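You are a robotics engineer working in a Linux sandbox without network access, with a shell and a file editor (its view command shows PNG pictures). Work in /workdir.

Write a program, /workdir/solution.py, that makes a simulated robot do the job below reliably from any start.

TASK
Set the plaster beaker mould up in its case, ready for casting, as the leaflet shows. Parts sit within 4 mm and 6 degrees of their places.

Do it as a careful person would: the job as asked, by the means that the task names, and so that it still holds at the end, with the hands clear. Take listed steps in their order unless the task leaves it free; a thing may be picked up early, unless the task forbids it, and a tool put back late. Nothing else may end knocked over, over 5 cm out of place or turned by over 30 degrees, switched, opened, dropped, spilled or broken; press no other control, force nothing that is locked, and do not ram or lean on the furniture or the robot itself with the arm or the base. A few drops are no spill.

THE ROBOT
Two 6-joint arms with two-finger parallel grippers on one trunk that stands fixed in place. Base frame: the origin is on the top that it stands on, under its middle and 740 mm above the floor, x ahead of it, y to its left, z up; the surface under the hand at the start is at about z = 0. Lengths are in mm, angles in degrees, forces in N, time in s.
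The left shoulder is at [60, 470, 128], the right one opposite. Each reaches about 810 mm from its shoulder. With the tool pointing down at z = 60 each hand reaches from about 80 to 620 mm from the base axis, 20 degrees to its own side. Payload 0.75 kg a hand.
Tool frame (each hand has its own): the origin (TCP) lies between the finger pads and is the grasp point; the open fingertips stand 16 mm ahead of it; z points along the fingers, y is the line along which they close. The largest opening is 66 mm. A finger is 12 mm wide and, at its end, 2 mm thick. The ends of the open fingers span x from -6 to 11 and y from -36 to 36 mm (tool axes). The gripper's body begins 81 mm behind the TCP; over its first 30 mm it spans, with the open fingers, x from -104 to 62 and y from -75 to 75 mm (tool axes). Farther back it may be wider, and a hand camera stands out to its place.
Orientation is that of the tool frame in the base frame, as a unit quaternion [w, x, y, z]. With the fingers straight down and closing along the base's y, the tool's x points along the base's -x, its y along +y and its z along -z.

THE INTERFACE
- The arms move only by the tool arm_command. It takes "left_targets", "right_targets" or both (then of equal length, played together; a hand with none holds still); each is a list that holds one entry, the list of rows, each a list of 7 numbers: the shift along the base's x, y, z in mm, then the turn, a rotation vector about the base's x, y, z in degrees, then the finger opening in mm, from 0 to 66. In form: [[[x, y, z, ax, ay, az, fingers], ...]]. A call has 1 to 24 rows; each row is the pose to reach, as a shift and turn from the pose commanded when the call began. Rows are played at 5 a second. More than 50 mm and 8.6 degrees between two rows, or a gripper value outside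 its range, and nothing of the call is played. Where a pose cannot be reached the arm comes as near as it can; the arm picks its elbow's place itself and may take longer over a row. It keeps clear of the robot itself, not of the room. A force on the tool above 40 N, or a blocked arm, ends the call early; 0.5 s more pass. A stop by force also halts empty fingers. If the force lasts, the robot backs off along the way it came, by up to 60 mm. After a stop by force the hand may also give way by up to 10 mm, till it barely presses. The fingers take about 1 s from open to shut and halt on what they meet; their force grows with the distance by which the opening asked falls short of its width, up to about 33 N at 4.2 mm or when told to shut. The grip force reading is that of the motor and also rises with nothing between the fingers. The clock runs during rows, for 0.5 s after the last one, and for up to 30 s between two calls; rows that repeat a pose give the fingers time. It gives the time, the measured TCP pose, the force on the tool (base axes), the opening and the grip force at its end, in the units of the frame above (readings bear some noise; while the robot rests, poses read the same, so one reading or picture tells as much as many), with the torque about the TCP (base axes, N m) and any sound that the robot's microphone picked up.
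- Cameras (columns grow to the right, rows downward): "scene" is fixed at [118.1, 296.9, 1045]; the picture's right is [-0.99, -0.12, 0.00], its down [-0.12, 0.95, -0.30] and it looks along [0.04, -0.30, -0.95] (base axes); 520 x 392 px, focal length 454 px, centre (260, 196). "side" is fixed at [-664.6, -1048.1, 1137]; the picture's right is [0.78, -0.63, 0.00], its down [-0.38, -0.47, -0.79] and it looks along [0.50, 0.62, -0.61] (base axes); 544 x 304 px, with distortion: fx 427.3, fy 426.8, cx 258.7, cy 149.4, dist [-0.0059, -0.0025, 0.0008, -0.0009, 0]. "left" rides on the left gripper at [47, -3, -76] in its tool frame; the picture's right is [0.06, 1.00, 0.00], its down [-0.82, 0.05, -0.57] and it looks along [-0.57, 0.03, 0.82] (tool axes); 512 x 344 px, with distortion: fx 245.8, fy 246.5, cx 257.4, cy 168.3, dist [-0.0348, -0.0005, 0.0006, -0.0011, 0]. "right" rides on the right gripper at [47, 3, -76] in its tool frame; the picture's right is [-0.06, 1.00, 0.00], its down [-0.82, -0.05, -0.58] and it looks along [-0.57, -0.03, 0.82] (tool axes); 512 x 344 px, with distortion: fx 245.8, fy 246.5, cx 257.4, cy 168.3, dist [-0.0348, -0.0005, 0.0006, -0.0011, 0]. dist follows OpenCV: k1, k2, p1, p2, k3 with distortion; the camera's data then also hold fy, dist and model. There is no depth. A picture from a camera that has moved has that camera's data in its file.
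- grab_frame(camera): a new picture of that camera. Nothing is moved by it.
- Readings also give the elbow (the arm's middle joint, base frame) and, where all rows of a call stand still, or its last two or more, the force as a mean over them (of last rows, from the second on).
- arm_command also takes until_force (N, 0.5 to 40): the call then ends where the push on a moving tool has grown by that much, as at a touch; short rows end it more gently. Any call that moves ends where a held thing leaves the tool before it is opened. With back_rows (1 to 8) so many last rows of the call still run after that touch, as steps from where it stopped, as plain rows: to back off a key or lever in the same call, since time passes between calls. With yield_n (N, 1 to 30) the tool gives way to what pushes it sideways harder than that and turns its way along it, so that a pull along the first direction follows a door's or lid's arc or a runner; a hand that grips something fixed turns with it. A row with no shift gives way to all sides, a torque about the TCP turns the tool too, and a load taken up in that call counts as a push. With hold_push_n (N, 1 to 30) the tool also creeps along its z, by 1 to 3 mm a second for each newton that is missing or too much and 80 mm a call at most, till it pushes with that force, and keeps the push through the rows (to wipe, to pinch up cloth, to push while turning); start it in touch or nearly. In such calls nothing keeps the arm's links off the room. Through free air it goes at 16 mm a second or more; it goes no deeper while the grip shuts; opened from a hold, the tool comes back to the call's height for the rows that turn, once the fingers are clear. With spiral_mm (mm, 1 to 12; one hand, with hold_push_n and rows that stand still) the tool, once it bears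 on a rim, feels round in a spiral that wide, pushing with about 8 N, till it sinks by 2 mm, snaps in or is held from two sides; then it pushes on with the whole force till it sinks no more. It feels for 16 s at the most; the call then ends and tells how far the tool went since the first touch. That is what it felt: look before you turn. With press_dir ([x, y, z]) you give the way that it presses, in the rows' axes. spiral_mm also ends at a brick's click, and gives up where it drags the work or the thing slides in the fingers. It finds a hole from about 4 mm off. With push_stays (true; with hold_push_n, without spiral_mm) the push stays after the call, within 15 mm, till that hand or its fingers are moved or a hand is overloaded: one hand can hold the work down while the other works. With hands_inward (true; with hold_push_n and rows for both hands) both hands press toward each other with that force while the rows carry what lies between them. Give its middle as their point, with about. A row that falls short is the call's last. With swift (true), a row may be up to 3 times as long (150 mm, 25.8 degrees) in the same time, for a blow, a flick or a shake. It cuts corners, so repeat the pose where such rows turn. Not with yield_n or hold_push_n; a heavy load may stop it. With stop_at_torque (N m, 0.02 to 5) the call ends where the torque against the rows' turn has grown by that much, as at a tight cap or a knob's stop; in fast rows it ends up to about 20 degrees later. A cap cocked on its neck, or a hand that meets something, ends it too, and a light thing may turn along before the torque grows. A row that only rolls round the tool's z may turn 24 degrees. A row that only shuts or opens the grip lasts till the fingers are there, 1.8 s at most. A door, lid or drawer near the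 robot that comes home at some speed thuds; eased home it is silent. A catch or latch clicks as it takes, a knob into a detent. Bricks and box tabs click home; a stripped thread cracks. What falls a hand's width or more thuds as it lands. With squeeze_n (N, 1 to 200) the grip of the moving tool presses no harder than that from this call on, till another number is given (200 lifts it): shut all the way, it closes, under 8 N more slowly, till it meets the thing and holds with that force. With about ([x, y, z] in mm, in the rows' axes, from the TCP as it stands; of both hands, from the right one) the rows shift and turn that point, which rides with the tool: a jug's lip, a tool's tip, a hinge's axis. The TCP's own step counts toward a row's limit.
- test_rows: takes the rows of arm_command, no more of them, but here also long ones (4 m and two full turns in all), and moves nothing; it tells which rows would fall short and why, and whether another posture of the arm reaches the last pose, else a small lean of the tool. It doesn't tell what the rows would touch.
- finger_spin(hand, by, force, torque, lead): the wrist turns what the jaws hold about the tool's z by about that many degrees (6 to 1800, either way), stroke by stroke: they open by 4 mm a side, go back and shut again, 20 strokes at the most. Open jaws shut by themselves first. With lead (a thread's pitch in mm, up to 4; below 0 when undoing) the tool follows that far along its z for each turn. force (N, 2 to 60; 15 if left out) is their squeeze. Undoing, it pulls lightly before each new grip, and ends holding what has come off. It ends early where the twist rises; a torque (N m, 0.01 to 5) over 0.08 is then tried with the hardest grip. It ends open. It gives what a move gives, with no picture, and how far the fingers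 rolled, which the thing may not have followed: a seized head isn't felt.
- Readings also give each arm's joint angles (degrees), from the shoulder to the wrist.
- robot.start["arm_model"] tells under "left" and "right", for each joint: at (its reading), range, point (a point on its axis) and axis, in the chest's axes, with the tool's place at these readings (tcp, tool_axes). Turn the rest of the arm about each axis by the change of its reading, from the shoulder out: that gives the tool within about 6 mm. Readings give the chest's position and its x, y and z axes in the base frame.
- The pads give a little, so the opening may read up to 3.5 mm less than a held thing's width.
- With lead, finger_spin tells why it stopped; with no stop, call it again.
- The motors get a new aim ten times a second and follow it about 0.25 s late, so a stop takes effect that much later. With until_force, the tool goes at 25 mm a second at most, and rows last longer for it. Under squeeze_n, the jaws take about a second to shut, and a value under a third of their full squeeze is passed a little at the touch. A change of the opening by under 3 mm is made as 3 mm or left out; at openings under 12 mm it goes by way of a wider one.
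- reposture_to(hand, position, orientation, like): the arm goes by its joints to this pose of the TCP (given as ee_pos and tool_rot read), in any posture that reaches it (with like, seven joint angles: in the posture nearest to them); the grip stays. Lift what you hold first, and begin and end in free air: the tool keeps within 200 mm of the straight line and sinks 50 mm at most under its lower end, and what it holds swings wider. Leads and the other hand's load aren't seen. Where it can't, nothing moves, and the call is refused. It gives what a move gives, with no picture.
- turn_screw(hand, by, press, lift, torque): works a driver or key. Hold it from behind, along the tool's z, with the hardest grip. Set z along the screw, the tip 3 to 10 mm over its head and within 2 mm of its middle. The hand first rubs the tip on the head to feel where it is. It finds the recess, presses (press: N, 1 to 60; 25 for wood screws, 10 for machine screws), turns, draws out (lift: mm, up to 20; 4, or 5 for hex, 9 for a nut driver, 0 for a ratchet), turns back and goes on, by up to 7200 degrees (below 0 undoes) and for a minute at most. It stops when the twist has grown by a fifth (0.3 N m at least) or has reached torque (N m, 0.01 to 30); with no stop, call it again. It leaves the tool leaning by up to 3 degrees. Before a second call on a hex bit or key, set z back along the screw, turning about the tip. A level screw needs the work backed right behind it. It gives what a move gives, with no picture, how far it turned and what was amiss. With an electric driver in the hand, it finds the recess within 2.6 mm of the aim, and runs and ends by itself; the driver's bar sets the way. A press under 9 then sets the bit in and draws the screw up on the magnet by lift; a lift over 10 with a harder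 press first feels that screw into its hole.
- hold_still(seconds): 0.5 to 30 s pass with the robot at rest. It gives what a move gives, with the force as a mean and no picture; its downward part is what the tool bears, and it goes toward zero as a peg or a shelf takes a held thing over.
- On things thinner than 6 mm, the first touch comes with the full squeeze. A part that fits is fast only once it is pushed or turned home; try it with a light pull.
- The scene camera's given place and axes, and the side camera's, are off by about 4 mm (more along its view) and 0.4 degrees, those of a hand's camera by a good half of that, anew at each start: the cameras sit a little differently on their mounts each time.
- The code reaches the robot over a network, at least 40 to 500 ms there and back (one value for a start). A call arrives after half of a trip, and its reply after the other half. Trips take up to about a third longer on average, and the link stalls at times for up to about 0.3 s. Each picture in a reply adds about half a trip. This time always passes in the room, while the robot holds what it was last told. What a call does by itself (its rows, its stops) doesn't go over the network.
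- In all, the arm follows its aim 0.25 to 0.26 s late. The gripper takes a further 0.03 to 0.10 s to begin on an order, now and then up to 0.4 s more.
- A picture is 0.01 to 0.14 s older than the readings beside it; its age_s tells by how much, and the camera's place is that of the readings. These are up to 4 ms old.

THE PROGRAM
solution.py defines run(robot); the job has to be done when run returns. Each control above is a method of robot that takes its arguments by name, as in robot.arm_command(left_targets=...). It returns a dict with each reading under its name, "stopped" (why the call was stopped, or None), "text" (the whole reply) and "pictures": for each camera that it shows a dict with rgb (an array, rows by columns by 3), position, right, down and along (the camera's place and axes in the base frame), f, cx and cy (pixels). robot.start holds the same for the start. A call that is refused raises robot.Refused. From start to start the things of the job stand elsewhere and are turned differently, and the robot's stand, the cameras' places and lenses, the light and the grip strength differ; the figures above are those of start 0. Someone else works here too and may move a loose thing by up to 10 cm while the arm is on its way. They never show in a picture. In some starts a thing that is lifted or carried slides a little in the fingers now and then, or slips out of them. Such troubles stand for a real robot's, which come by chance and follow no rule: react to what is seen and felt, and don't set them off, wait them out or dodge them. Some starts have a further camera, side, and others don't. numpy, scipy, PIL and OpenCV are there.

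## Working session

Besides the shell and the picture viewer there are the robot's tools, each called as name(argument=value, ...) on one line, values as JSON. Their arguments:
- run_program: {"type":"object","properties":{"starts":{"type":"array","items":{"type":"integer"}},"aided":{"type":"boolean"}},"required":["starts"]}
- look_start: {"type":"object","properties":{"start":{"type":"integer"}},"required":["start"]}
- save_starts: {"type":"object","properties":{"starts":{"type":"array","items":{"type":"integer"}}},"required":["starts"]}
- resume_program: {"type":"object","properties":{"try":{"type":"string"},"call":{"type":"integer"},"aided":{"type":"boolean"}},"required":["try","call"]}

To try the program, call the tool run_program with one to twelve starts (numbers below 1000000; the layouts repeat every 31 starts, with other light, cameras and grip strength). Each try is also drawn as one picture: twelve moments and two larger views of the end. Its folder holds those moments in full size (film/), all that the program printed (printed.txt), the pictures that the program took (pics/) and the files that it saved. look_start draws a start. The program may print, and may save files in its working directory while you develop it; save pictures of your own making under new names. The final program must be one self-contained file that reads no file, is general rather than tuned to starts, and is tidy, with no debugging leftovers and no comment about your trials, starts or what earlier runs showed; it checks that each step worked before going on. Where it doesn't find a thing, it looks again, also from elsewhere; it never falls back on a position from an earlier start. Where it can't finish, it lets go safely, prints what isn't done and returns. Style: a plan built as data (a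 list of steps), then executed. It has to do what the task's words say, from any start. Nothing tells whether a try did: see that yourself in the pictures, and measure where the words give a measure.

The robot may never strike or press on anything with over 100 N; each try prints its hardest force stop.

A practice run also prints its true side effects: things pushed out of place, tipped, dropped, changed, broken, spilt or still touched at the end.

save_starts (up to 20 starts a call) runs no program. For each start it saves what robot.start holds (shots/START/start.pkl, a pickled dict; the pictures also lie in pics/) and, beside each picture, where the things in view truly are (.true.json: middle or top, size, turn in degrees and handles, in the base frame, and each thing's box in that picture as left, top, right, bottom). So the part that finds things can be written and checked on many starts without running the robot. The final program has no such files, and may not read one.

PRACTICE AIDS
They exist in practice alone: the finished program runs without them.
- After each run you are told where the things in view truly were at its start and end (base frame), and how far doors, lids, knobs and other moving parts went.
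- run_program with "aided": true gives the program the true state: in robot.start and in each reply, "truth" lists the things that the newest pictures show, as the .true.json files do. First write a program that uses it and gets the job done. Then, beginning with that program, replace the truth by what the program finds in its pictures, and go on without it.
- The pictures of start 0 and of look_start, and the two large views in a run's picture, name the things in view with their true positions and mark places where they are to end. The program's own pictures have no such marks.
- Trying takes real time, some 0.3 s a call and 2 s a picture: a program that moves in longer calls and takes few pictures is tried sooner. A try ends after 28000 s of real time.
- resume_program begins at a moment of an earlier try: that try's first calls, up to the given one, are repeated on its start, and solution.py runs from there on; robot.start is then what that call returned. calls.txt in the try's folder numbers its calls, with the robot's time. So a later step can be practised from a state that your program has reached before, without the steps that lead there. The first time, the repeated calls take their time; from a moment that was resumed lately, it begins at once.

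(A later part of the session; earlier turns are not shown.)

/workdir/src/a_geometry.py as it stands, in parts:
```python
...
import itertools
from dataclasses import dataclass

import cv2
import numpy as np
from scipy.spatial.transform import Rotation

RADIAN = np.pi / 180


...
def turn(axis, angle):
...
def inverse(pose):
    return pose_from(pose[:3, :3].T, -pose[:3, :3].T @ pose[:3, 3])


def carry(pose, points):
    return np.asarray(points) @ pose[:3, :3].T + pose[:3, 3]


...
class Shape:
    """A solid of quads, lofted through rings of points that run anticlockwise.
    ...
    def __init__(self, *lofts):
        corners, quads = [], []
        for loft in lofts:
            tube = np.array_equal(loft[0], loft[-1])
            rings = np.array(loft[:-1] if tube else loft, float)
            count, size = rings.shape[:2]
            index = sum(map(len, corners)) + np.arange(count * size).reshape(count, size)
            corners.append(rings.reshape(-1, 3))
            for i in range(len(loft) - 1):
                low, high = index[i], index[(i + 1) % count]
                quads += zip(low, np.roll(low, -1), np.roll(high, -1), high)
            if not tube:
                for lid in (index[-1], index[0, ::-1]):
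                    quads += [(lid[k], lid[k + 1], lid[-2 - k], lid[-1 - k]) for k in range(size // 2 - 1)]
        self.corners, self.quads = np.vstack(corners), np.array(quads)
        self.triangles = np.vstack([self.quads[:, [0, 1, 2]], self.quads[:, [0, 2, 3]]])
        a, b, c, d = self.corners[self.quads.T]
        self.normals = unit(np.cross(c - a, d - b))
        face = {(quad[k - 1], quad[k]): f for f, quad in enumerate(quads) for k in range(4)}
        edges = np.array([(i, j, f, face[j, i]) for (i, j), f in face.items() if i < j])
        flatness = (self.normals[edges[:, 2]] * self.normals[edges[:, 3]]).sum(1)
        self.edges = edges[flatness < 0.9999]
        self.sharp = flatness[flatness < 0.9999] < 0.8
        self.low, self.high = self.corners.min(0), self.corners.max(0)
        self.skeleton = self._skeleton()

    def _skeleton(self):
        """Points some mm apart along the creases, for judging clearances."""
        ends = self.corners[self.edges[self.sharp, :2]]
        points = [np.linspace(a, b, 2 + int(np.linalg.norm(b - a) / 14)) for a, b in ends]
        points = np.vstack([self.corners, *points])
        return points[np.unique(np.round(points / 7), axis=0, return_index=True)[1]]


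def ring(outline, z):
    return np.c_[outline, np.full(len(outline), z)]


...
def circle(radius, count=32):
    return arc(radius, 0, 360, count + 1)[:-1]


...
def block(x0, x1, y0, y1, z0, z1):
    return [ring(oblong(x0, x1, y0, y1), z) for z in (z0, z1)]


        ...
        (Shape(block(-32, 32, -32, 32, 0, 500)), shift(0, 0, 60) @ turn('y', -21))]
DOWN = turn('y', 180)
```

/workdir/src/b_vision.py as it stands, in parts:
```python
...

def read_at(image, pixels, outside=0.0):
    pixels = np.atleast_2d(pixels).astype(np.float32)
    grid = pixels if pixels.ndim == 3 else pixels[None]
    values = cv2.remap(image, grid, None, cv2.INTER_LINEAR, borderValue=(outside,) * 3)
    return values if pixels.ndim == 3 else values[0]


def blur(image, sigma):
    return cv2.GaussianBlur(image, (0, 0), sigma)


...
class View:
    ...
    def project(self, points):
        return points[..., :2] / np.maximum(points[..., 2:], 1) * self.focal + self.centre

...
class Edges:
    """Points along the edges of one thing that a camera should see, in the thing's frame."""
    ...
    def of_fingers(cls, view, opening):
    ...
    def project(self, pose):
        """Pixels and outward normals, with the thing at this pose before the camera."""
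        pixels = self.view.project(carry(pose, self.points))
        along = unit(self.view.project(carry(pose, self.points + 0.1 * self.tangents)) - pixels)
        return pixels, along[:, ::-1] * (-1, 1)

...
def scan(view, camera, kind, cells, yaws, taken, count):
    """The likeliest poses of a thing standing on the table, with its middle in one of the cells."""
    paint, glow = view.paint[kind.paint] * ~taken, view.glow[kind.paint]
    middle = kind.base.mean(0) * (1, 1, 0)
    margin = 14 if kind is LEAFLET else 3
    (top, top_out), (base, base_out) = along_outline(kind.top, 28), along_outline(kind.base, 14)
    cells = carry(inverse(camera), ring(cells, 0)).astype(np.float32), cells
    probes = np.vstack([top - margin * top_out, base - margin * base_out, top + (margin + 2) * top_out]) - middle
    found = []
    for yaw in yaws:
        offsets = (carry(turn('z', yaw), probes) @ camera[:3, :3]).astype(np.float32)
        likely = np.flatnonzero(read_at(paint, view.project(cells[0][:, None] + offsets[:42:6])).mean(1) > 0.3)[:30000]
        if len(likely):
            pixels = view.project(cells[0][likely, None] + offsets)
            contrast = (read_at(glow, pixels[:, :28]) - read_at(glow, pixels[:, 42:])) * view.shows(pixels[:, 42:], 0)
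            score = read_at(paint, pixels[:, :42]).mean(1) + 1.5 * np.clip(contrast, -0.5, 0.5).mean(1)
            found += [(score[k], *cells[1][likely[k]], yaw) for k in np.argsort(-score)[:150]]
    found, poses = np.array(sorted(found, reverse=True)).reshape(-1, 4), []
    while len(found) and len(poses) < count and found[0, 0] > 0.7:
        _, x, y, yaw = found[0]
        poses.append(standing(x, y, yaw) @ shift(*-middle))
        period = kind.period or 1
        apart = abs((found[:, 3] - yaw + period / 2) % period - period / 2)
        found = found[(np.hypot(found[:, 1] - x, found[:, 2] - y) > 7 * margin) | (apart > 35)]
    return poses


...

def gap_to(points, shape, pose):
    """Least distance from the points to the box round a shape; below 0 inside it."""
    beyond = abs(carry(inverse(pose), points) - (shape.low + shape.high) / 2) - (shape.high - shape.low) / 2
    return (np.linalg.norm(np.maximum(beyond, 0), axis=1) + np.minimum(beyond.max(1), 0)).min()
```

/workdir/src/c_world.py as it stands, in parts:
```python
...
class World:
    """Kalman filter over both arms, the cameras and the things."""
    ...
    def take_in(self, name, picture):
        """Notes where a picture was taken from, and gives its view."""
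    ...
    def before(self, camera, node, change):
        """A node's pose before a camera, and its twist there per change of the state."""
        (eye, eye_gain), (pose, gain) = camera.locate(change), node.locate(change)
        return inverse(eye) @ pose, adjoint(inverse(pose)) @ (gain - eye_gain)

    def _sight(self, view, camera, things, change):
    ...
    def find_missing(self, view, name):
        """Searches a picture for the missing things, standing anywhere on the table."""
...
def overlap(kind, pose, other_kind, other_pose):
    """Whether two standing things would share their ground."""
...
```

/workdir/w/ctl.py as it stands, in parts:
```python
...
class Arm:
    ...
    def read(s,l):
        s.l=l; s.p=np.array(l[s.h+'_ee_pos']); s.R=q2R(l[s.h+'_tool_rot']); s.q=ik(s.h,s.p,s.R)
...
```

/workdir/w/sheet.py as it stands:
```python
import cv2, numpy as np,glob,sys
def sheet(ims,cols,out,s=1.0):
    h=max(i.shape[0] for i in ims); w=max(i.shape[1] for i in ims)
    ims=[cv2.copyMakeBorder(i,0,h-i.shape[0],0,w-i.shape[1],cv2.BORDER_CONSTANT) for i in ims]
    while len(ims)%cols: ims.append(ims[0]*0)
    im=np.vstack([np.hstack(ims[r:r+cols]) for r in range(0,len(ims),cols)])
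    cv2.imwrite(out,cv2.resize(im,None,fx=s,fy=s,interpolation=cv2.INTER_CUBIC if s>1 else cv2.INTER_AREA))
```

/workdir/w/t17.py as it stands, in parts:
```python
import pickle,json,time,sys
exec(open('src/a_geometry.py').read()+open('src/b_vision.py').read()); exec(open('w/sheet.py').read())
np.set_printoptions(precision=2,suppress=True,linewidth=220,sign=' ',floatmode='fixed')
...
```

```bash
cd /workdir && cat src/c_world.py; cat w/lib.py w/t18.py
```

```text
# ---------------------------------------------------------------- kinematics

SHOULDERS = {'left': np.array([60.0, 470, 128]), 'right': np.array([60.0, -470, 128])}
JOINT_AXES = 'zyyzyz'
LINKS = [shift(), shift(), shift(60, 0, 300), shift(0, 0, 300), shift(), shift()]
HAND_LENGTH = 199.8
JOINTS_LOW = np.array([-165, -95, 23, -100, 14, -166])
JOINTS_HIGH = np.array([165, 64, 168, 100, 119, 166])


def joint_frames(side, joints):
    """The frame behind each joint, and last the tool's."""
    frames = [shift(*SHOULDERS[side])]
    for link, axis, angle in zip(LINKS, JOINT_AXES, joints):
        frames.append(frames[-1] @ link @ turn(axis, angle))
    return frames[1:] + [frames[-1] @ shift(z=HAND_LENGTH)]


def tool_at(side, joints):
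    return joint_frames(side, joints)[-1]


def joint_twists(frames):
    return np.array([adjoint(frame)[:, 3 + 'xyz'.index(axis)] for frame, axis in zip(frames, JOINT_AXES)]).T


def joints_for(side, tool):
    """Joint angles with the elbow up; beyond its reach the arm is stretched toward the pose."""
    wrist = tool[:3, 3] - HAND_LENGTH * tool[:3, 2] - SHOULDERS[side]
    upper, lower, offset = np.hypot(60, 300), 300, np.arctan2(60, 300)
    bend = np.arccos(np.clip((wrist @ wrist - upper ** 2 - lower ** 2) / (2 * upper * lower), -1, 1))
    rise = np.arctan2(np.hypot(*wrist[:2]), wrist[2]) - np.arctan2(lower * np.sin(bend), upper + lower * np.cos(bend))
    arm = np.array([np.arctan2(wrist[1], wrist[0]), rise - offset, bend + offset]) / RADIAN
    hand = (turn('z', arm[0]) @ turn('y', arm[1] + arm[2])).T @ tool
    return np.r_[arm, np.arctan2(hand[1, 2], hand[0, 2]) / RADIAN, lean_of(hand),
                 np.arctan2(hand[2, 1], -hand[2, 0]) / RADIAN]


def within_limits(joints, margin=0.0):
    return bool(((joints > JOINTS_LOW + margin) & (joints < JOINTS_HIGH - margin)).all())


# ---------------------------------------------------------------- what is known of the room

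ON_TABLE = (1, 1, 0.03, 0.03, 0.03, 1)


class Node:
    """A frame that the filter estimates, relative to its parent or to the base."""

    def __init__(self, span, parent=None, pose=None):
        self.span, self.parent, self.pose = span, parent, pose

    def locate(self, change):
        """Its pose in the base frame after a change of the state, and its twist per further change."""
        pose, gain = self.parent.locate(change) if self.parent else (np.eye(4), np.zeros((6, len(change))))
        pose = pose @ self.pose @ from_twist(change[self.span])
        gain[:, self.span] += adjoint(pose)
        return pose, gain

    def commit(self, change):
        if self.pose is not None:
            self.pose = self.pose @ from_twist(change[self.span])

    @property
    def place(self):
        return self.parent.place @ self.pose if self.parent else self.pose


class Thing(Node):
    """A part, the case or the leaflet; its pose is None while it is not found."""

    def __init__(self, span, kind):
        super().__init__(span)
        self.kind = kind

    @property
    def middle(self):
        return carry(self.place, (self.kind.shape.low + self.kind.shape.high) / 2)


class Hand:
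    """An arm's true tool frame. It differs from the read one by errors of the arm's foot and
    joints, which stay, and by a small remainder that changes with the posture."""

    ERRORS = [6, 3, 2.5, 0.3, 0.35, 0.05] + [1, 0.5, 0.5, 2.8, 2, 1.8] + [0.35] * 3 + [0.08] * 3

    def __init__(self, span, side):
        self.span, self.side = span, side
        self.errors = np.zeros(18)
        self.joints, self.opening, self.joints_seen = None, None, None

    def frames(self, joints, errors=None):
        errors = self.errors if errors is None else errors
        foot = shift(*SHOULDERS[self.side]) @ from_twist(errors[:6]) @ shift(*-SHOULDERS[self.side])
        frames = [foot @ frame for frame in joint_frames(self.side, joints + errors[6:12])]
        frames[-1] = frames[-1] @ from_twist(errors[12:])
        return frames

    def locate(self, change):
        frames = self.frames(self.joints, self.errors + change[self.span])
        gain = np.zeros((6, len(change)))
        gain[:, self.span] = np.hstack([adjoint(shift(*SHOULDERS[self.side])), joint_twists(frames),
                                        adjoint(frames[-1])])
        return frames[-1], gain

    def commit(self, change):
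        self.errors = self.errors + change[self.span]

    @property
    def place(self):
        return self.frames(self.joints)[-1]

    def joints_for(self, tool):
        """The joint readings at which the tool is truly at this pose."""
        foot = shift(*SHOULDERS[self.side]) @ from_twist(self.errors[:6]) @ shift(*-SHOULDERS[self.side])
        return joints_for(self.side, inverse(foot) @ tool @ inverse(from_twist(self.errors[12:]))) - self.errors[6:12]

    def solids(self, joints=None, opening=None):
        """The fingers, then the gripper, then the arm's links."""
        frames = self.frames(self.joints if joints is None else joints)
        opening = self.opening if opening is None else opening
        return ([(shape, frames[-1] @ shift(y=side * opening / 2)) for side, shape in FINGERS.items()]
                + [(shape, frames[-1]) for shape in GRIPPER] + [(FOREARM, frames[2])]
                + [(shape, frames[1]) for shape in UPPER_ARM])


FIXTURES = MAST + [(shape, shift(*shoulder)) for shape in ARM_BASE for shoulder in SHOULDERS.values()]


class World:
    """Kalman filter over both arms, the cameras and the things."""

    def __init__(self, start):
        self.covariance = np.zeros((0, 0))
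        self.hands = {side: Hand(self._extend(Hand.ERRORS), side) for side in SHOULDERS}
        self.read(start)
        self.cameras = {'scene': Node(self._extend([3, 3, 6, 0.3, 0.3, 0.3]), None,
                                      camera_pose(start['pictures']['scene']))}
        self.mounts = {}
        for side, hand in self.hands.items():
            self.mounts[side] = inverse(hand.place) @ camera_pose(start['pictures'][side])
            self.cameras[side] = Node(self._extend([1.7, 1.7, 3.2, 0.2, 0.2, 0.2]), hand, self.mounts[side])
        kinds = [LEAFLET, CASE, BAND, CUP, FOOT] + [SIDE] * 4 + [COLLAR] * 2
        self.things = [Thing(self._extend([1] * 6), kind) for kind in kinds]
        self.leaflet, self.case = self.things[:2]

    def _extend(self, sigmas):
        size = len(self.covariance)
        self.covariance = np.diag(np.r_[np.diag(self.covariance), np.square(sigmas)])
        return slice(size, size + len(sigmas))

    def read(self, reply):
        for side, hand in self.hands.items():
            w, x, y, z = reply[f'{side}_tool_rot']
            tool = pose_from(Rotation.from_quat([x, y, z, w]).as_matrix(), reply[f'{side}_ee_pos'])
            hand.joints, hand.opening = joints_for(side, tool), reply[f'{side}_width']

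    @property
    def known(self):
        return [thing for thing in self.things if thing.pose is not None]

    @property
    def missing(self):
        return [thing for thing in self.things if thing.pose is None]

    def put(self, thing, parent, place, sigmas):
        """Starts a thing's estimate anew, at a pose in the base frame."""
        thing.parent, thing.pose = parent, inverse(parent.place) @ place if parent else place
        self.covariance[thing.span], self.covariance[:, thing.span] = 0, 0
        self.loosen(thing, np.diag(np.square(sigmas)))

    def loosen(self, thing, covariance):
        self.covariance[thing.span, thing.span] += covariance

    def forget(self, thing):
        thing.parent = thing.pose = None

    def solids(self, camera, without=()):
        """All that may hide something, as this camera has it before it."""
        solids = [(thing.kind.shape, thing.place) for thing in self.known if thing not in without] + FIXTURES
        for hand in self.hands.values():
            solids += hand.solids()[:2 if camera.parent is hand else None]
        return [(shape, inverse(camera.place) @ pose) for shape, pose in solids]

    def take_in(self, name, picture):
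        """Notes where a picture was taken from, and gives its view."""
        if name in self.hands:
            self.hands[name].joints = joints_for(name, camera_pose(picture) @ inverse(self.mounts[name]))
        for hand in self.hands.values():
            moved = np.inf if hand.joints_seen is None else np.linalg.norm(hand.joints - hand.joints_seen)
            kept, hand.joints_seen = 0.97 * np.exp(-moved / 40), hand.joints
            rest = slice(hand.span.stop - 6, hand.span.stop)
            hand.errors[12:] *= kept
            self.covariance[rest] *= kept
            self.covariance[:, rest] *= kept
            self.covariance[rest, rest] += (1 - kept ** 2) * np.diag(np.square(Hand.ERRORS[12:]))
        return View(picture)

    def before(self, camera, node, change):
        """A node's pose before a camera, and its twist there per change of the state."""
        (eye, eye_gain), (pose, gain) = camera.locate(change), node.locate(change)
        return inverse(eye) @ pose, adjoint(inverse(pose)) @ (gain - eye_gain)

    def _sight(self, view, camera, things, change):
        eye = camera.locate(change)[0]
        solids = [(shape, inverse(eye) @ camera.place @ pose) for shape, pose in self.solids(camera, self.known)]
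        poses = {thing: inverse(eye) @ thing.locate(change)[0] for thing in self.known}
        if camera.parent:
            solids[len(FIXTURES):] = self.solids(camera, self.known)[len(FIXTURES):]
        blockers = Blockers(solids + [(thing.kind.shape, pose) for thing, pose in poses.items()])
        sighted = {thing: Edges.of_shape(view, thing.kind, poses[thing], blockers) for thing in things}
        return {thing: edges for thing, edges in sighted.items() if len(edges.points) >= 12}

    def _solve(self, camera, sighted, change, reaches):
        """Iterated Kalman update; gives the change of the state and the covariance after it."""
        misfit = np.diag(np.square([0.15, 0.15, 0.15, 0.1, 0.1, 0.1]))
        for reach in reaches:
            information, pull = np.zeros_like(self.covariance), np.zeros(len(change))
            for node, edges in sighted.items():
                pose, gain = self.before(camera, node, change)
                matrix, vector = edges.equations(pose, reach)
                damp = np.linalg.inv(np.eye(6) + matrix @ misfit)
                information += gain.T @ damp @ matrix @ gain
                pull += gain.T @ damp @ vector
            after = np.linalg.solve(np.eye(len(change)) + self.covariance @ information, self.covariance)
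            change = after @ (information @ change + pull)
        return change, (after + after.T) / 2

    def _seek(self, view, camera, sighted, change):
        """Widens the search for some nodes that move as one, if they are too uncertain for tracking."""
        lead = max(sighted, key=lambda node: len(sighted[node].points))
        frame, gain = self.before(camera, lead, change)
        spread = gain @ self.covariance @ gain.T
        middle = sighted[lead].points.mean(0)
        size = np.linalg.norm(sighted[lead].points - middle, axis=1).max()
        local = adjoint(shift(*-middle)) @ spread @ adjoint(shift(*-middle)).T
        doubt = np.sqrt(np.trace(local[:3, :3]) + np.trace(local[3:, 3:]) * (size * RADIAN) ** 2)
        if doubt * view.focal[0] / carry(frame, middle)[2] < 4:
            return change
        pairs = [(edges, self.before(camera, node, change)[0]) for node, edges in sighted.items()]
        twist = seek(view, pairs, spread, frame)
        return change + self.covariance @ gain.T @ np.linalg.solve(spread + 1e-6 * np.eye(6), twist)

    def _commit(self, change, covariance):
        self.covariance = covariance
        for node in [*self.hands.values(), *self.cameras.values(), *self.things]:
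            node.commit(change)

    def fit_fingers(self, view, side):
        """Learns from the fingers in a hand's picture how its camera sits."""
        camera, hand = self.cameras[side], self.hands[side]
        sighted = {hand: Edges.of_fingers(view, hand.opening)}
        change = self._seek(view, camera, sighted, np.zeros(len(self.covariance)))
        change, covariance = self._solve(camera, sighted, change, (4, 3, 2, 2))
        match = sighted[hand].match(self.before(camera, hand, change)[0])
        if match.sharp > 0.7:
            self._commit(change, covariance)
        return match.sharp > 0.7

    def track(self, view, name, doubted=None):
        """Fits the known things to a picture, and tells how well each of them matches.

        The doubted thing, or else the whole scene, is sought more widely first. Things
        that do not match are left out of the update.
        """
        camera, none = self.cameras[name], np.zeros(len(self.covariance))
        things = [thing for thing in self.known if thing is not self.leaflet]
        matches = dict.fromkeys(self.things, Match())
        sighted, start = self._sight(view, camera, things, none), none
        room = {thing: edges for thing, edges in sighted.items()
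                if thing is not doubted and not isinstance(thing.parent, Hand)}
        if room:
            start = self._seek(view, camera, room, start)
        if doubted in sighted:
            if room:
                start = self._solve(camera, self._sight(view, camera, room, start), start, (6, 4, 3))[0]
            start = self._seek(view, camera, {doubted: sighted[doubted]}, start)
        if start.any():
            sighted = self._sight(view, camera, things, start)
        while sighted:
            change = self._solve(camera, sighted, start, (6, 5, 4, 3))[0]
            sighted = self._sight(view, camera, sighted, change)
            change, covariance = self._solve(camera, sighted, change, (3, 2, 2))
            matches.update({thing: edges.match(self.before(camera, thing, change)[0])
                            for thing, edges in sighted.items()})
            if not any(matches[thing].bad for thing in sighted):
                if any(matches[thing].good for thing in sighted):
                    self._commit(change, covariance)
                break
            sighted = {thing: edges for thing, edges in sighted.items() if not matches[thing].bad}
        return matches

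    def find_missing(self, view, name):
        """Searches a picture for the missing things, standing anywhere on the table."""
        camera = self.cameras[name]
        for kinds in ([LEAFLET], [CASE], [BAND, CUP, SIDE, COLLAR, FOOT]):
            if not any(thing.kind in kinds for thing in self.missing):
                continue
            solids = self.solids(camera)
            taken = silhouette(view, solids)
            offers = []
            for kind in kinds:
                wanted = sum(thing.kind is kind for thing in self.missing)
                if wanted or kind in (SIDE, COLLAR):
                    for pose in scan(view, camera.place, kind, *search_grid(kind), taken, 3 + 3 * wanted):
                        pose, match, alone = fit_standing(view, camera.place, kind, pose, solids)
                        merit = match.sharp + 0.5 * match.filled + 0.3 * alone
                        if match.seen and merit > (0.6 if kind is LEAFLET else 1.0):
                            offers.append((merit, kind, pose))
            claimed = [(thing.kind, thing.place) for thing in self.known if not isinstance(thing.parent, Hand)]
            for _, kind, pose in sorted(offers, key=lambda offer: -offer[0]):
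                if not any(overlap(kind, pose, *other) for other in claimed):
                    claimed.append((kind, pose))
                    thing = next((thing for thing in self.missing if thing.kind is kind), None)
                    if thing:
                        self.put(thing, None, squared(kind, pose), np.multiply(ON_TABLE, (4, 4, 1, 1, 1, 3)))


def search_grid(kind):
    """The cells and the turns at which a kind of thing is looked for."""
    if kind is LEAFLET:
        return np.mgrid[380:850:9, -500:500:9].reshape(2, -1).T, np.arange(-130, -49, 4)
    step = 5 if kind is CASE else 3
    cells = np.mgrid[-100:660:step, -640:640:step].reshape(2, -1).T
    return cells, np.arange(0, kind.period or 1, 10 if kind.period == 360 else 5)


def overlap(kind, pose, other_kind, other_pose):
    """Whether two standing things would share their ground."""
    if LEAFLET in (kind, other_kind):
        return False
    core = [carry(at, k.base.mean(0) + 0.6 * (k.base - k.base.mean(0)) + (0, 0, 5))
            for k, at in ((kind, pose), (other_kind, other_pose))]
    return min(gap_to(core[0], other_kind.shape, other_pose), gap_to(core[1], kind.shape, pose)) < -3


def squared(kind, pose):
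    """Of the case's like poses, the one in which its y points away from the robot."""
    if kind is not CASE:
        return pose
    return pose @ turn('z', -90 * np.round((yaw_of(pose) + 90) / 90))


import os
os.environ['OMP_NUM_THREADS']=os.environ['OPENBLAS_NUM_THREADS']='1'
import pickle,json,time,sys,glob
for f in sorted(glob.glob('/workdir/src/[a-x]_*.py')): exec(compile(open(f).read(),f,'exec'))
exec(open('/workdir/w/sheet.py').read())
cv2.setNumThreads(1)
np.set_printoptions(precision=2,suppress=True,linewidth=220,sign=' ',floatmode='fixed')
K={'side piece':SIDE,'collar half':COLLAR,'foot piece':FOOT,'filling cup':CUP,'mould band':BAND,'mould case':CASE,'leaflet':LEAFLET}
def tp(t): return standing(*t['centre'][:2],t['yaw'])@shift(0,{'side piece':35.,'collar half':23.75}.get(t['name'],0))
def truths(s):
    th={}
    for f in glob.glob(f'/workdir/shots/{s}/pics/*.true.json'):
        for t in json.load(open(f))['things']: th[tuple(t['centre'])]=t
    return list(th.values())
def perr(th,truth):
    c=[t for t in truth if K[t['name']] is th.kind]
    if not c: return np.array([99.,99])
    mid=th.kind.base.mean(0)*(1,1,0)
    d=[np.linalg.norm(carry(tp(t),mid)[:2]-carry(th.place,mid)[:2]) for t in c]; t=c[int(np.argmin(d))]; p=th.kind.period or 1e-3
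    return np.array([min(d),(yaw_of(th.place)-t['yaw']+p/2)%p-p/2])
exec(open('w/lib.py').read())
fs=fit_standing; rec=[]
def fit_standing(view,camera,kind,pose,solids):
    r=fs(view,camera,kind,pose,solids); th=Thing(None,kind); th.pose=r[0]; e=perr(th,truth); rec.append((kind.name,e[0]<(25 if kind is LEAFLET else 14) and abs(e[1])<8,r[1].samples,r[1].sharp,r[1].filled,r[2],s)); return r
for s in range(int(sys.argv[1]),40,2):
    st=pickle.load(open(f'shots/{s}/start.pkl','rb')); truth=truths(s); t0=time.time()
    W=World(st); v=W.take_in('scene',st['pictures']['scene']); W.find_missing(v,'scene'); t1=time.time(); m=W.track(v,'scene'); t2=time.time()
    ok=[W.fit_fingers(W.take_in(c,st['pictures'][c]),c) for c in('left','right')]
    print(s,'%.1f %.1f %.1f'%(t1-t0,t2-t1,time.time()-t2),int(ok[0]),int(ok[1]),' '.join(t.kind.name[:2]+(' --' if t.pose is None else '%3.0f/%2.0f'%tuple(perr(t,truth))) for t in W.things))
pickle.dump(rec,open(f'w/rec{sys.argv[1]}.pkl','wb'))
```

View /workdir/start0/pics/000_scene.png

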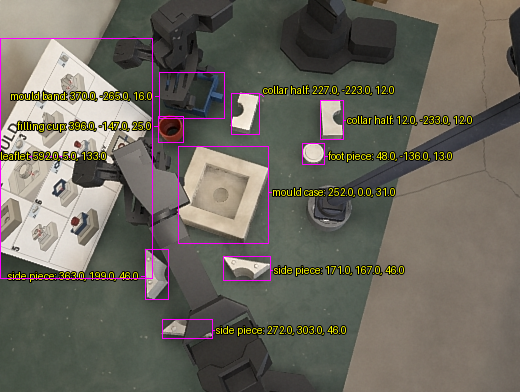

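View /workdir/start0/pics/000_side.png

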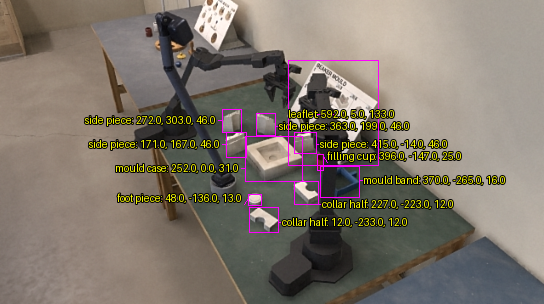

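```bash
cd /workdir && python - <<'E'
import re
s=open('src/b_vision.py').read()
old=s[s.index('def read_at'):s.index('def blur')]
new='''def read_at(image, pixels, outside=0.0):
    pixels = np.atleast_2d(pixels).astype(np.float32)
    grid = pixels if pixels.ndim == 3 else pixels[None]
    values = np.concatenate([cv2.remap(image, grid[k:k + 30000], None, cv2.INTER_LINEAR, borderValue=(outside,) * 3)
                             for k in range(0, len(grid), 30000)])
    return values if pixels.ndim == 3 else values[0]


'''
open('src/b_vision.py','w').write(s.replace(old,new))
E
(python w/t18.py 0 > w/o0.txt 2>&1 &  python w/t18.py 1 > w/o1.txt 2>&1; wait); cat w/o0.txt w/o1.txt; cat w/sheet.py; cat w/ctl.py
```

```text
0 8.2 0.3 0.2 1 1 le 13/-2 ca 10/-1 ba -- fi 13/ 0 fo 13/ 0 si 11/-0 si -- si -- si -- co 12/ 1 co 13/-0
2 7.3 0.5 0.3 1 1 le  2/ 3 ca  3/ 0 ba -- fi  2/ 0 fo  3/-0 si  2/-1 si  2/ 0 si  2/ 0 si  3/ 0 co  2/-0 co  1/ 1
4 9.7 0.5 0.4 1 1 le  9/-2 ca  6/ 0 ba  8/-1 fi  6/-0 fo  7/ 0 si  7/ 1 si  8/ 1 si  6/ 0 si -- co  5/ 0 co --
6 9.5 0.6 0.5 1 1 le  9/ 0 ca  7/ 0 ba -- fi -- fo  5/-0 si  8/-1 si  6/-0 si -- si -- co  6/-0 co  5/-1
8 12.7 0.6 0.4 1 1 le 12/ 7 ca  4/ 0 ba  7/-1 fi -- fo  4/-0 si  3/-0 si  4/ 0 si -- si -- co  2/ 0 co  2/ 0
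10 8.3 0.3 0.3 1 1 le  4/-2 ca  4/-0 ba -- fi -- fo  3/-0 si  7/ 1 si  4/ 0 si  9/ 0 si -- co  4/ 1 co  4/ 0
12 9.2 0.4 0.3 1 1 le  3/ 3 ca  8/ 0 ba 10/ 0 fi 10/ 0 fo  8/-0 si  8/-0 si  8/ 1 si -- si -- co 10/ 0 co  9/ 0
14 6.9 0.4 0.3 1 1 le  3/-3 ca  5/-0 ba  6/-0 fi  6/-0 fo  6/-0 si  6/-0 si  7/-1 si  6/ 0 si  5/ 0 co  5/-0 co --
16 8.1 0.4 0.2 1 1 le  9/-2 ca  5/-0 ba -- fi  6/-0 fo  6/ 0 si  6/ 0 si  5/ 0 si  5/-1 si -- co  6/ 0 co  5/ 0
18 8.1 0.4 0.2 1 1 le 58/20 ca 10/ 0 ba 12/ 1 fi 10/ 0 fo 11/ 0 si 10/-0 si 11/ 0 si 10/ 0 si398/-9 co -- co --
20 7.7 0.4 0.2 1 1 le  7/-0 ca  7/-0 ba -- fi  7/ 0 fo  7/ 0 si  7/-0 si  8/-0 si  7/ 1 si  7/ 1 co  7/-0 co --
22 8.6 0.5 0.4 1 1 le  6/-1 ca  8/ 1 ba -- fi  7/ 0 fo 10/ 0 si  8/-1 si -- si -- si -- co  8/-1 co  9/-0
24 7.7 0.5 0.3 1 1 le  7/ 0 ca  8/-1 ba -- fi  7/ 0 fo 10/-0 si 11/-1 si 10/-1 si 11/-0 si 10/-0 co  7/-0 co  8/-0
26 8.9 0.5 0.3 1 1 le 29/-2 ca 15/-0 ba -- fi 14/ 0 fo -- si 15/-1 si 14/ 0 si 12/-1 si 13/ 1 co 15/-1 co 16/-1
28 7.6 0.5 0.3 1 1 le 11/-0 ca  3/-0 ba -- fi -- fo  4/-0 si  5/-0 si  4/-0 si  6/-0 si  5/ 1 co  3/-0 co  3/-0
30 8.5 0.6 0.3 1 1 le 15/-2 ca  7/ 1 ba -- fi  6/ 0 fo  6/-0 si  7/ 1 si  8/ 0 si  7/ 0 si  7/ 1 co  5/ 0 co --
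32 10.3 0.7 0.5 1 1 le 18/-1 ca 16/-0 ba -- fi -- fo 14/-0 si 13/-0 si 12/-0 si 15/-1 si -- co 17/-1 co 17/-1
34 10.6 0.5 0.3 1 1 le 19/-0 ca  3/-0 ba  3/ 0 fi  3/ 0 fo  3/-0 si  4/ 1 si  4/ 0 si  3/-0 si  2/ 1 co  2/ 0 co  2/ 1
36 9.4 0.5 0.3 1 1 le  7/-0 ca  5/-0 ba -- fi  6/ 0 fo  6/-0 si  5/-0 si  4/ 1 si  4/ 1 si -- co  7/-0 co  6/-0
38 9.5 0.5 0.3 1 1 le105/ 0 ca  4/ 0 ba  5/ 1 fi  5/-0 fo  6/ 0 si  5/ 1 si  4/ 1 si  6/ 1 si239/-158 co  6/ 0 co --
1 11.0 0.5 0.3 1 1 le  7/-0 ca  5/ 0 ba -- fi  4/-0 fo  7/-0 si  6/ 0 si  8/-1 si -- si -- co  6/ 0 co  4/ 1
3 10.5 0.5 0.3 1 1 le  9/ 0 ca  9/-1 ba 10/ 0 fi  9/-0 fo 10/ 0 si 10/ 0 si 10/ 0 si 10/ 1 si  8/ 0 co  9/-0 co  9/ 0
5 9.9 0.5 0.3 1 1 le 10/-2 ca  8/-0 ba 10/-0 fi 10/ 0 fo  8/ 0 si  8/ 0 si  7/ 1 si  9/ 0 si -- co 10/-0 co  9/-1
7 8.8 0.1 0.2 1 1 le 15/ 0 ca  4/ 0 ba  4/ 1 fi -- fo  7/-0 si  8/ 1 si  9/ 1 si -- si -- co  7/ 0 co  8/ 1
9 10.9 0.7 0.5 1 1 le 16/-2 ca  4/-1 ba -- fi  6/-0 fo  1/-0 si  3/-0 si  2/-1 si  1/-0 si  4/-2 co  7/-1 co  6/-0
11 10.1 0.1 0.2 1 1 le 99/99 ca 99/99 ba 10/-0 fi 12/-0 fo  9/-0 si 11/ 0 si  8/-1 si  9/ 0 si  9/ 0 co 10/-0 co 10/-0
13 8.8 0.4 0.3 1 1 le  5/ 0 ca  8/ 1 ba  8/-0 fi 10/ 0 fo  8/ 0 si  7/-1 si  8/ 1 si  6/ 0 si  7/ 0 co  7/ 0 co  8/ 1
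15 8.9 0.3 0.2 1 1 le  4/ 2 ca  5/-1 ba  2/-0 fi  5/ 0 fo  7/-0 si  7/-0 si  8/ 0 si -- si -- co  1/-1 co --
17 7.7 0.4 0.3 1 1 le 11/ 1 ca 13/ 0 ba 14/-0 fi 14/ 0 fo 15/ 0 si 14/-0 si 13/ 1 si 14/-1 si -- co 15/ 1 co 16/ 1
19 10.3 0.7 0.5 1 1 le  5/-3 ca 10/-0 ba 14/-1 fi 13/ 0 fo -- si 11/ 0 si 11/-0 si 10/ 0 si  8/-1 co 13/ 1 co --
21 9.5 0.6 0.3 1 1 le 12/ 0 ca 14/-0 ba 13/ 1 fi -- fo 14/ 0 si 14/-1 si 13/ 0 si 13/ 0 si648/170 co 12/-0 co 13/-0
23 8.7 0.5 0.3 1 1 le 14/-9 ca  5/-0 ba  5/-0 fi -- fo -- si  5/-0 si  5/ 0 si  5/-0 si  5/-0 co  4/-0 co  4/-0
25 9.6 0.5 0.3 1 1 le  6/-0 ca  3/ 0 ba  5/ 3 fi -- fo  3/ 0 si  4/-0 si  4/ 0 si  5/ 0 si  4/-0 co  3/ 0 co  4/-1
27 10.0 0.7 0.3 1 1 le 21/ 0 ca 18/ 0 ba -- fi 20/-0 fo 19/-0 si 17/-0 si 20/-0 si 19/ 0 si -- co 18/-0 co 19/-0
29 9.8 0.4 0.3 1 1 le 99/99 ca  1/ 0 ba  2/ 1 fi  1/-0 fo  1/-0 si  1/ 0 si  1/ 0 si  5/-3 si  3/ 1 co  0/-1 co  1/-0
31 9.9 0.6 0.5 1 1 le  8/-3 ca  7/-1 ba -- fi  6/-0 fo  8/-0 si  6/-0 si  7/-1 si  6/-1 si -- co  9/ 0 co  7/ 0
33 10.6 0.7 0.5 1 1 le  0/-0 ca  5/-0 ba  6/-0 fi  3/ 0 fo -- si  4/-1 si  4/ 0 si  3/ 0 si  2/ 0 co  5/-0 co  5/ 1
35 10.0 0.6 0.4 1 1 le  5/-3 ca  6/-0 ba  5/-2 fi  7/-0 fo  9/ 0 si 10/ 1 si  8/-0 si 10/ 0 si -- co  4/ 1 co --
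37 14.1 0.6 0.4 1 1 le108/-2 ca  3/-0 ba  2/-0 fi -- fo  4/-0 si  6/-1 si  4/ 0 si -- si -- co  4/-0 co  2/-1
39 12.1 0.4 0.3 1 1 le  3/ 1 ca  6/ 0 ba  7/ 1 fi  7/ 0 fo  6/ 0 si  5/-0 si  6/ 1 si436/114 si -- co  6/ 0 co  7/-0
import cv2, numpy as np,glob,sys
def sheet(ims,cols,out,s=1.0):
    h=max(i.shape[0] for i in ims); w=max(i.shape[1] for i in ims)
    ims=[cv2.copyMakeBorder(i,0,h-i.shape[0],0,w-i.shape[1],cv2.BORDER_CONSTANT) for i in ims]
    while len(ims)%cols: ims.append(ims[0]*0)
    im=np.vstack([np.hstack(ims[r:r+cols]) for r in range(0,len(ims),cols)])
    cv2.imwrite(out,cv2.resize(im,None,fx=s,fy=s,interpolation=cv2.INTER_CUBIC if s>1 else cv2.INTER_AREA))
np.set_printoptions(precision=2,suppress=True,linewidth=220,sign=' ',floatmode='fixed')
def rvec(R): return Rot.from_matrix(R).as_rotvec(degrees=True)
class Arm:
    def __init__(s,robot,h):
        s.r=robot; s.h=h; s.w=66.; s.read(robot.start); s.cmd=s.q.copy(); s.log=[]
        s.lag=np.array([[-.15,.2,-.2,-.2,-.3,-.25],[.25,2.4,1.1,.2,.2,.25]])
    def read(s,l):
        s.l=l; s.p=np.array(l[s.h+'_ee_pos']); s.R=q2R(l[s.h+'_tool_rot']); s.q=ik(s.h,s.p,s.R)
    def repost(s,p,R):
        s.read(s.r.reposture_to(hand=s.h,position=[float(x) for x in p],orientation=R2q(R))); s.cmd=ik(s.h,np.array(p,float),R)
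    def play(s,qs,tag='',**kw):
        path=[];a=s.cmd
        for b in qs:
            n=1
            while True:
                pp=[fk(s.h,a+(b-a)*i/n) for i in range(n+1)]
                if all(np.linalg.norm(x[0]-y[0])<=45 and np.linalg.norm(rvec(x[1]@y[1].T))<8 for x,y in zip(pp,pp[1:])): break
                n+=1
            path+=[a+(b-a)*i/n for i in range(1,n+1)]; a=b
        q0=s.q
        while path:
            part,path=path[:24],path[24:]; p0,R0=fk(s.h,s.cmd)
            rows=[[float(x) for x in (*(p-p0),*rvec(R@R0.T),s.w)] for p,R in (fk(s.h,q) for q in part)]
            s.read(s.r.arm_command(**{s.h+'_targets':[rows]},**kw)); s.cmd=part[-1]
            if 'reach' in s.l['text'] or s.l['stopped']: print('!!!',s.l['text']); raise SystemExit
        s.log.append((tag,q0,s.q,s.cmd,s.l['time'],s.l[s.h+'_force'],joints(s.l,s.h)))
    def go(s,qs,tag=''):
        out=[];prev=s.q;lag=s.q-s.cmd
        for q in qs:
            d=q-prev; lag=np.where(abs(d)<.03,lag,np.where(d>0,s.lag[0],s.lag[1])); out.append(q-lag); prev=q
        s.play(out,tag)
        d=qs[-1]-([s.log[-1][1]]+qs)[-2]; e=s.q-s.cmd
        s.lag[0]=np.where(d>.03,e,s.lag[0]); s.lag[1]=np.where(d<-.03,e,s.lag[1])
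    def err(s,p,R): return np.r_[s.p-p,rvec(s.R@R.T)]
```

```bash
cd /workdir && python - <<'E'
import pickle,numpy as np
np.set_printoptions(precision=2,suppress=True,linewidth=200)
rec=pickle.load(open('w/rec0.pkl','rb'))+pickle.load(open('w/rec1.pkl','rb'))
for k in ['case','band','filling cup','foot piece','side piece','collar half','leaflet']:
    for ok in (True,False):
        a=np.array([r[2:] for r in rec if r[0]==k and bool(r[1])==ok and r[2]>=25])
        if len(a)==0: continue
        m=a[:,1]+.5*a[:,2]+.3*a[:,3]
        print(k,ok,len(a),'merit pct',np.percentile(m,[0,5,25,50,75,95,100]),'sharp',np.percentile(a[:,1],[0,5,50,95,100]),'fill',np.percentile(a[:,2],[0,5,50,95]),'alone',np.percentile(a[:,3],[0,5,50,95]))
for r in rec:
    if r[0]=='side piece' and not r[1] and r[6] in(18,21,38,39) and r[3]+.5*r[4]+.3*r[5]>.95: print(r[6],r[2],np.round(r[3:6],2))
E
cat > w/ov.py <<'E'
def overlay(W,view,name,s=2,things=None,rgb=None):
    cam=W.cameras[name]; im=cv2.resize(np.ascontiguousarray((view.rgb if rgb is None else rgb)[:,:,::-1]).astype(np.uint8),None,fx=s,fy=s,interpolation=cv2.INTER_CUBIC)
    none=np.zeros(len(W.covariance))
    for th,e in W._sight(view,cam,things or W.known,none).items():
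        px,_=e.project(W.before(cam,th,none)[0])
        for p,o in zip(px,e.outer): cv2.circle(im,tuple(int(round(v*16)) for v in (p+.5)*s-.5),12,(0,0,255) if o else (255,0,255),-1,cv2.LINE_AA,4)
    if name in W.hands:
        h=W.hands[name]; e=Edges.of_fingers(view,h.opening); px,_=e.project(W.before(cam,h,none)[0])
        for p in px: cv2.circle(im,tuple(int(round(v*16)) for v in (p+.5)*s-.5),12,(0,255,255),-1,cv2.LINE_AA,4)
    return im
E
cat > w/t19.py <<'E'
exec(open('w/lib.py').read()); exec(open('w/ov.py').read())
ims=[]
for s in (18,21,38,39):
    st=pickle.load(open(f'shots/{s}/start.pkl','rb'))
    W=World(st); v=W.take_in('scene',st['pictures']['scene']); W.find_missing(v,'scene'); ims.append(overlay(W,v,'scene'))
sheet(ims,2,'w/a.png',.8)
E
python w/t19.py
```

```text
case True 40 merit pct [1.08 1.25 1.52 1.57 1.7  1.74 1.75] sharp [0.56 0.61 0.82 0.96 0.97] fill [0.67 0.96 1.   1.  ] alone [-0.12  0.19  0.92  0.99]
case False 139 merit pct [0.2  0.24 0.32 0.52 0.96 1.16 1.76] sharp [0.01 0.04 0.24 0.7  0.97] fill [0.22 0.52 0.78 1.  ] alone [-1.   -1.   -0.41  0.54]
band True 22 merit pct [1.14 1.33 1.45 1.51 1.55 1.62 1.64] sharp [0.53 0.61 0.79 0.94 0.99] fill [0.62 0.78 0.94 0.98] alone [0.57 0.73 0.82 0.89]
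band False 12 merit pct [0.65 0.66 0.68 1.19 1.22 1.39 1.45] sharp [0.39 0.4  0.62 0.8  0.85] fill [0.34 0.34 0.63 0.72] alone [0.15 0.2  0.72 0.79]
filling cup True 27 merit pct [1.15 1.28 1.39 1.45 1.49 1.6  1.63] sharp [0.68 0.75 0.86 0.97 0.97] fill [0.73 0.8  0.95 0.99] alone [0.25 0.28 0.42 0.55]
filling cup False 5 merit pct [0.8  0.83 0.94 1.28 1.45 1.48 1.49] sharp [0.58 0.61 0.76 0.91 0.93] fill [0.45 0.49 0.88 0.93] alone [-0.42 -0.34  0.23  0.48]
foot piece True 33 merit pct [1.26 1.27 1.39 1.42 1.45 1.53 1.57] sharp [0.58 0.63 0.69 0.8  0.82] fill [0.99 1.   1.   1.  ] alone [0.35 0.39 0.75 0.91]
foot piece False 207 merit pct [0.38 0.7  0.95 1.01 1.09 1.19 1.62] sharp [0.09 0.28 0.47 0.61 0.85] fill [0.82 0.9  0.98 1.  ] alone [-0.7  -0.41  0.21  0.49]
side piece True 120 merit pct [0.98 1.41 1.52 1.58 1.63 1.7  1.76] sharp [0.54 0.7  0.85 0.94 0.97] fill [0.58 0.83 0.95 0.99] alone [0.29 0.56 0.89 0.99]
side piece False 480 merit pct [0.23 0.37 0.68 0.84 0.96 1.09 1.75] sharp [0.04 0.12 0.4  0.58 0.97] fill [0.43 0.52 0.84 1.  ] alone [-1.   -0.89  0.14  0.69]
collar half True 61 merit pct [1.41 1.48 1.62 1.69 1.73 1.77 1.79] sharp [0.67 0.73 0.94 1.   1.  ] fill [0.9  0.92 0.98 1.  ] alone [0.46 0.73 0.94 1.  ]
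collar half False 299 merit pct [0.28 0.5  0.7  0.8  1.15 1.4  1.77] sharp [0.08 0.23 0.41 0.82 1.  ] fill [0.35 0.69 0.96 1.  ] alone [-1.   -0.7  -0.33  0.68]
leaflet True 34 merit pct [0.52 0.75 0.96 1.14 1.42 1.73 1.8 ] sharp [0.27 0.48 0.67 1.   1.  ] fill [0.36 0.55 0.86 1.  ] alone [-0.3  -0.26  0.07  0.85]
leaflet False 166 merit pct [0.34 0.39 0.47 0.52 0.59 0.83 1.05] sharp [0.13 0.2  0.32 0.53 0.77] fill [0.19 0.52 0.91 1.  ] alone [-1.   -0.99 -0.78 -0.21]
18 165 [0.49 0.73 0.55]
18 127 [0.44 0.95 0.26]
18 152 [0.54 0.93 0.21]
18 153 [0.49 0.89 0.25]
18 155 [0.47 0.89 0.16]
18 165 [0.49 0.89 0.22]
18 129 [0.58 0.47 0.62]
18 136 [0.56 0.59 0.58]
38 156 [0.6  0.99 0.07]
38 158 [0.48 0.99 0.09]
38 157 [0.5  0.95 0.23]
38 163 [0.44 0.8  0.51]
21 158 [ 0.57  0.91 -0.01]
21 129 [0.44 0.95 0.13]
21 130 [0.49 0.95 0.13]
39 151 [0.49 0.92 0.19]
39 147 [0.54 0.85 0.38]
39 141 [0.44 0.89 0.22]
```

View /workdir/w/a.png

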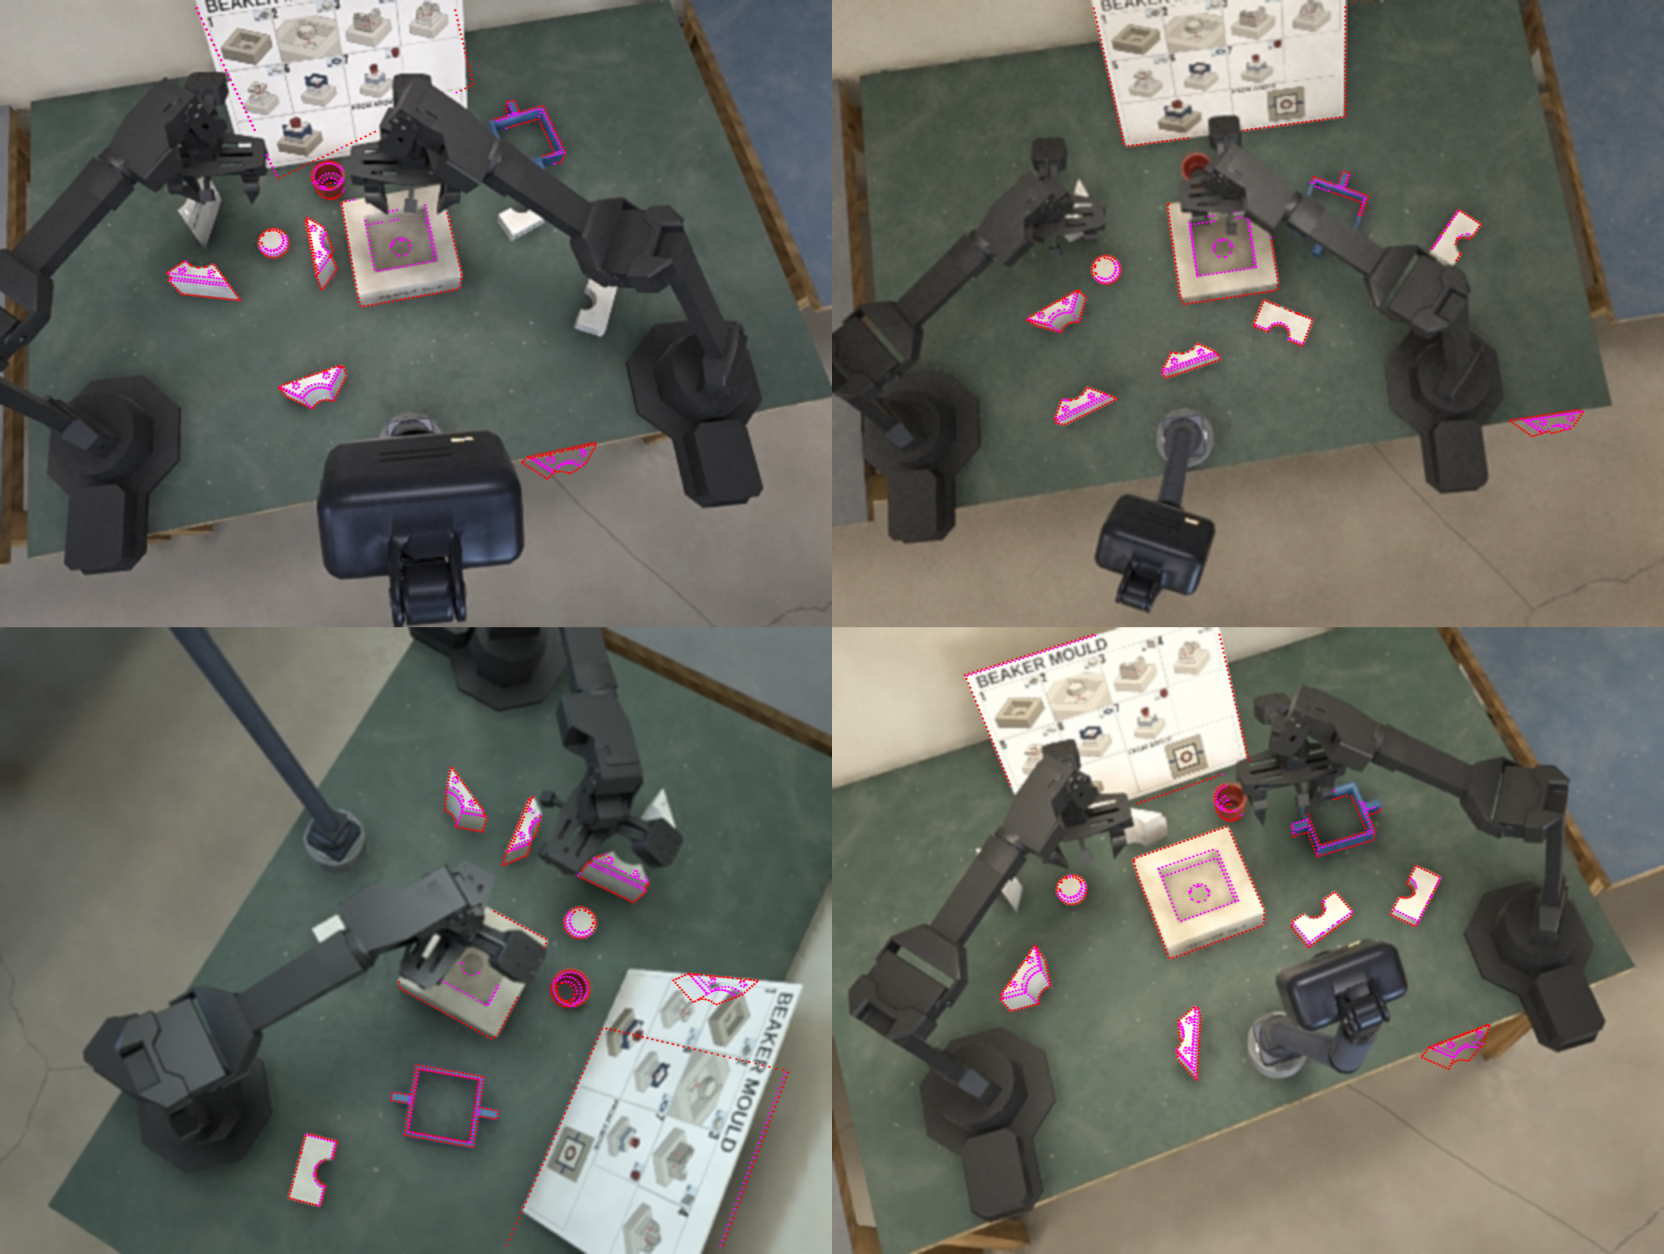

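```bash
cd /workdir && python - <<'E'
s=open('src/a_geometry.py').read()
s=s.replace('''from dataclasses import dataclass

import cv2
import numpy as np
from scipy.spatial.transform import Rotation
''','''from dataclasses import dataclass
from functools import cached_property

import cv2
import numpy as np
from scipy.spatial import ConvexHull
from scipy.spatial.transform import Rotation
''')
old=s[s.index("        self.skeleton = self._skeleton()"):s.index("def ring(outline")]
new='''
    @cached_property
    def hull(self):
        """The planes of its convex hull."""
        planes = ConvexHull(self.corners).equations
        return planes[np.unique(np.round(planes[:, :3] * 5), axis=0, return_index=True)[1]]

    @cached_property
    def skin(self):
        """Points about a centimetre apart all over it."""
        points = [self.corners]
        for a, b, c, d in self.corners[self.quads]:
            along, across = (2 + int(np.linalg.norm(end - a) / 13) for end in (b, d))
            points.append(np.linspace(np.linspace(a, b, along), np.linspace(d, c, along), across).reshape(-1, 3))
        points = np.vstack(points)
        return points[np.unique(np.round(points / 7), axis=0, return_index=True)[1]]


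class Obstacles:
    """Solids, each given as a shape and a pose, for judging clearances."""

    def __init__(self, solids):
        planes = [shape.hull @ inverse(pose) for shape, pose in solids]
        self.planes = np.vstack(planes).astype(np.float32)
        self.starts = np.cumsum([0] + [len(some) for some in planes[:-1]])

    def gap(self, solids):
        """About the least distance from other solids to these; below 0 where they overlap."""
        points = np.vstack([carry(pose, shape.skin) for shape, pose in solids]).astype(np.float32)
        heights = self.planes[:, :3] @ points.T + self.planes[:, 3:]
        return np.maximum.reduceat(heights, self.starts).min()


'''
s=s.replace(old,new)
s=s.replace("DOWN = turn('y', 180)","TABLE = Shape(block(-1000, 1500, -1500, 1500, -500, 0)), np.eye(4)\nDOWN = turn('y', 180)")
open('src/a_geometry.py','w').write(s)

s=open('src/b_vision.py').read()
s=s[:s.index('def gap_to')].rstrip()+'\n\n\n'
s=s.replace('''    cells = carry(inverse(camera), ring(cells, 0)).astype(np.float32), cells
''','''    seen = carry(inverse(camera), ring(cells, 0)).astype(np.float32)
    middles = view.project(seen + ((kind.top[0] + kind.top[-2]) / 2)[2] * camera[2, :3])
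    hopeful = read_at(cv2.dilate(paint, np.ones((9, 9))), middles[:, None])[:, 0] > (-2 if kind in HOLLOW else 0.3)
    seen, cells = seen[hopeful], cells[hopeful]
''')
open('src/b_vision.py','w').write(s)
E
grep -n "cells" src/b_vision.py
```

```text
243:def scan(view, camera, kind, cells, yaws, taken, count):
244:    """The likeliest poses of a thing standing on the table, with its middle in one of the cells."""
249:    seen = carry(inverse(camera), ring(cells, 0)).astype(np.float32)
252:    seen, cells = seen[hopeful], cells[hopeful]
257:        likely = np.flatnonzero(read_at(paint, view.project(cells[0][:, None] + offsets[:42:6])).mean(1) > 0.3)[:30000]
259:            pixels = view.project(cells[0][likely, None] + offsets)
262:            found += [(score[k], *cells[1][likely[k]], yaw) for k in np.argsort(-score)[:150]]
```

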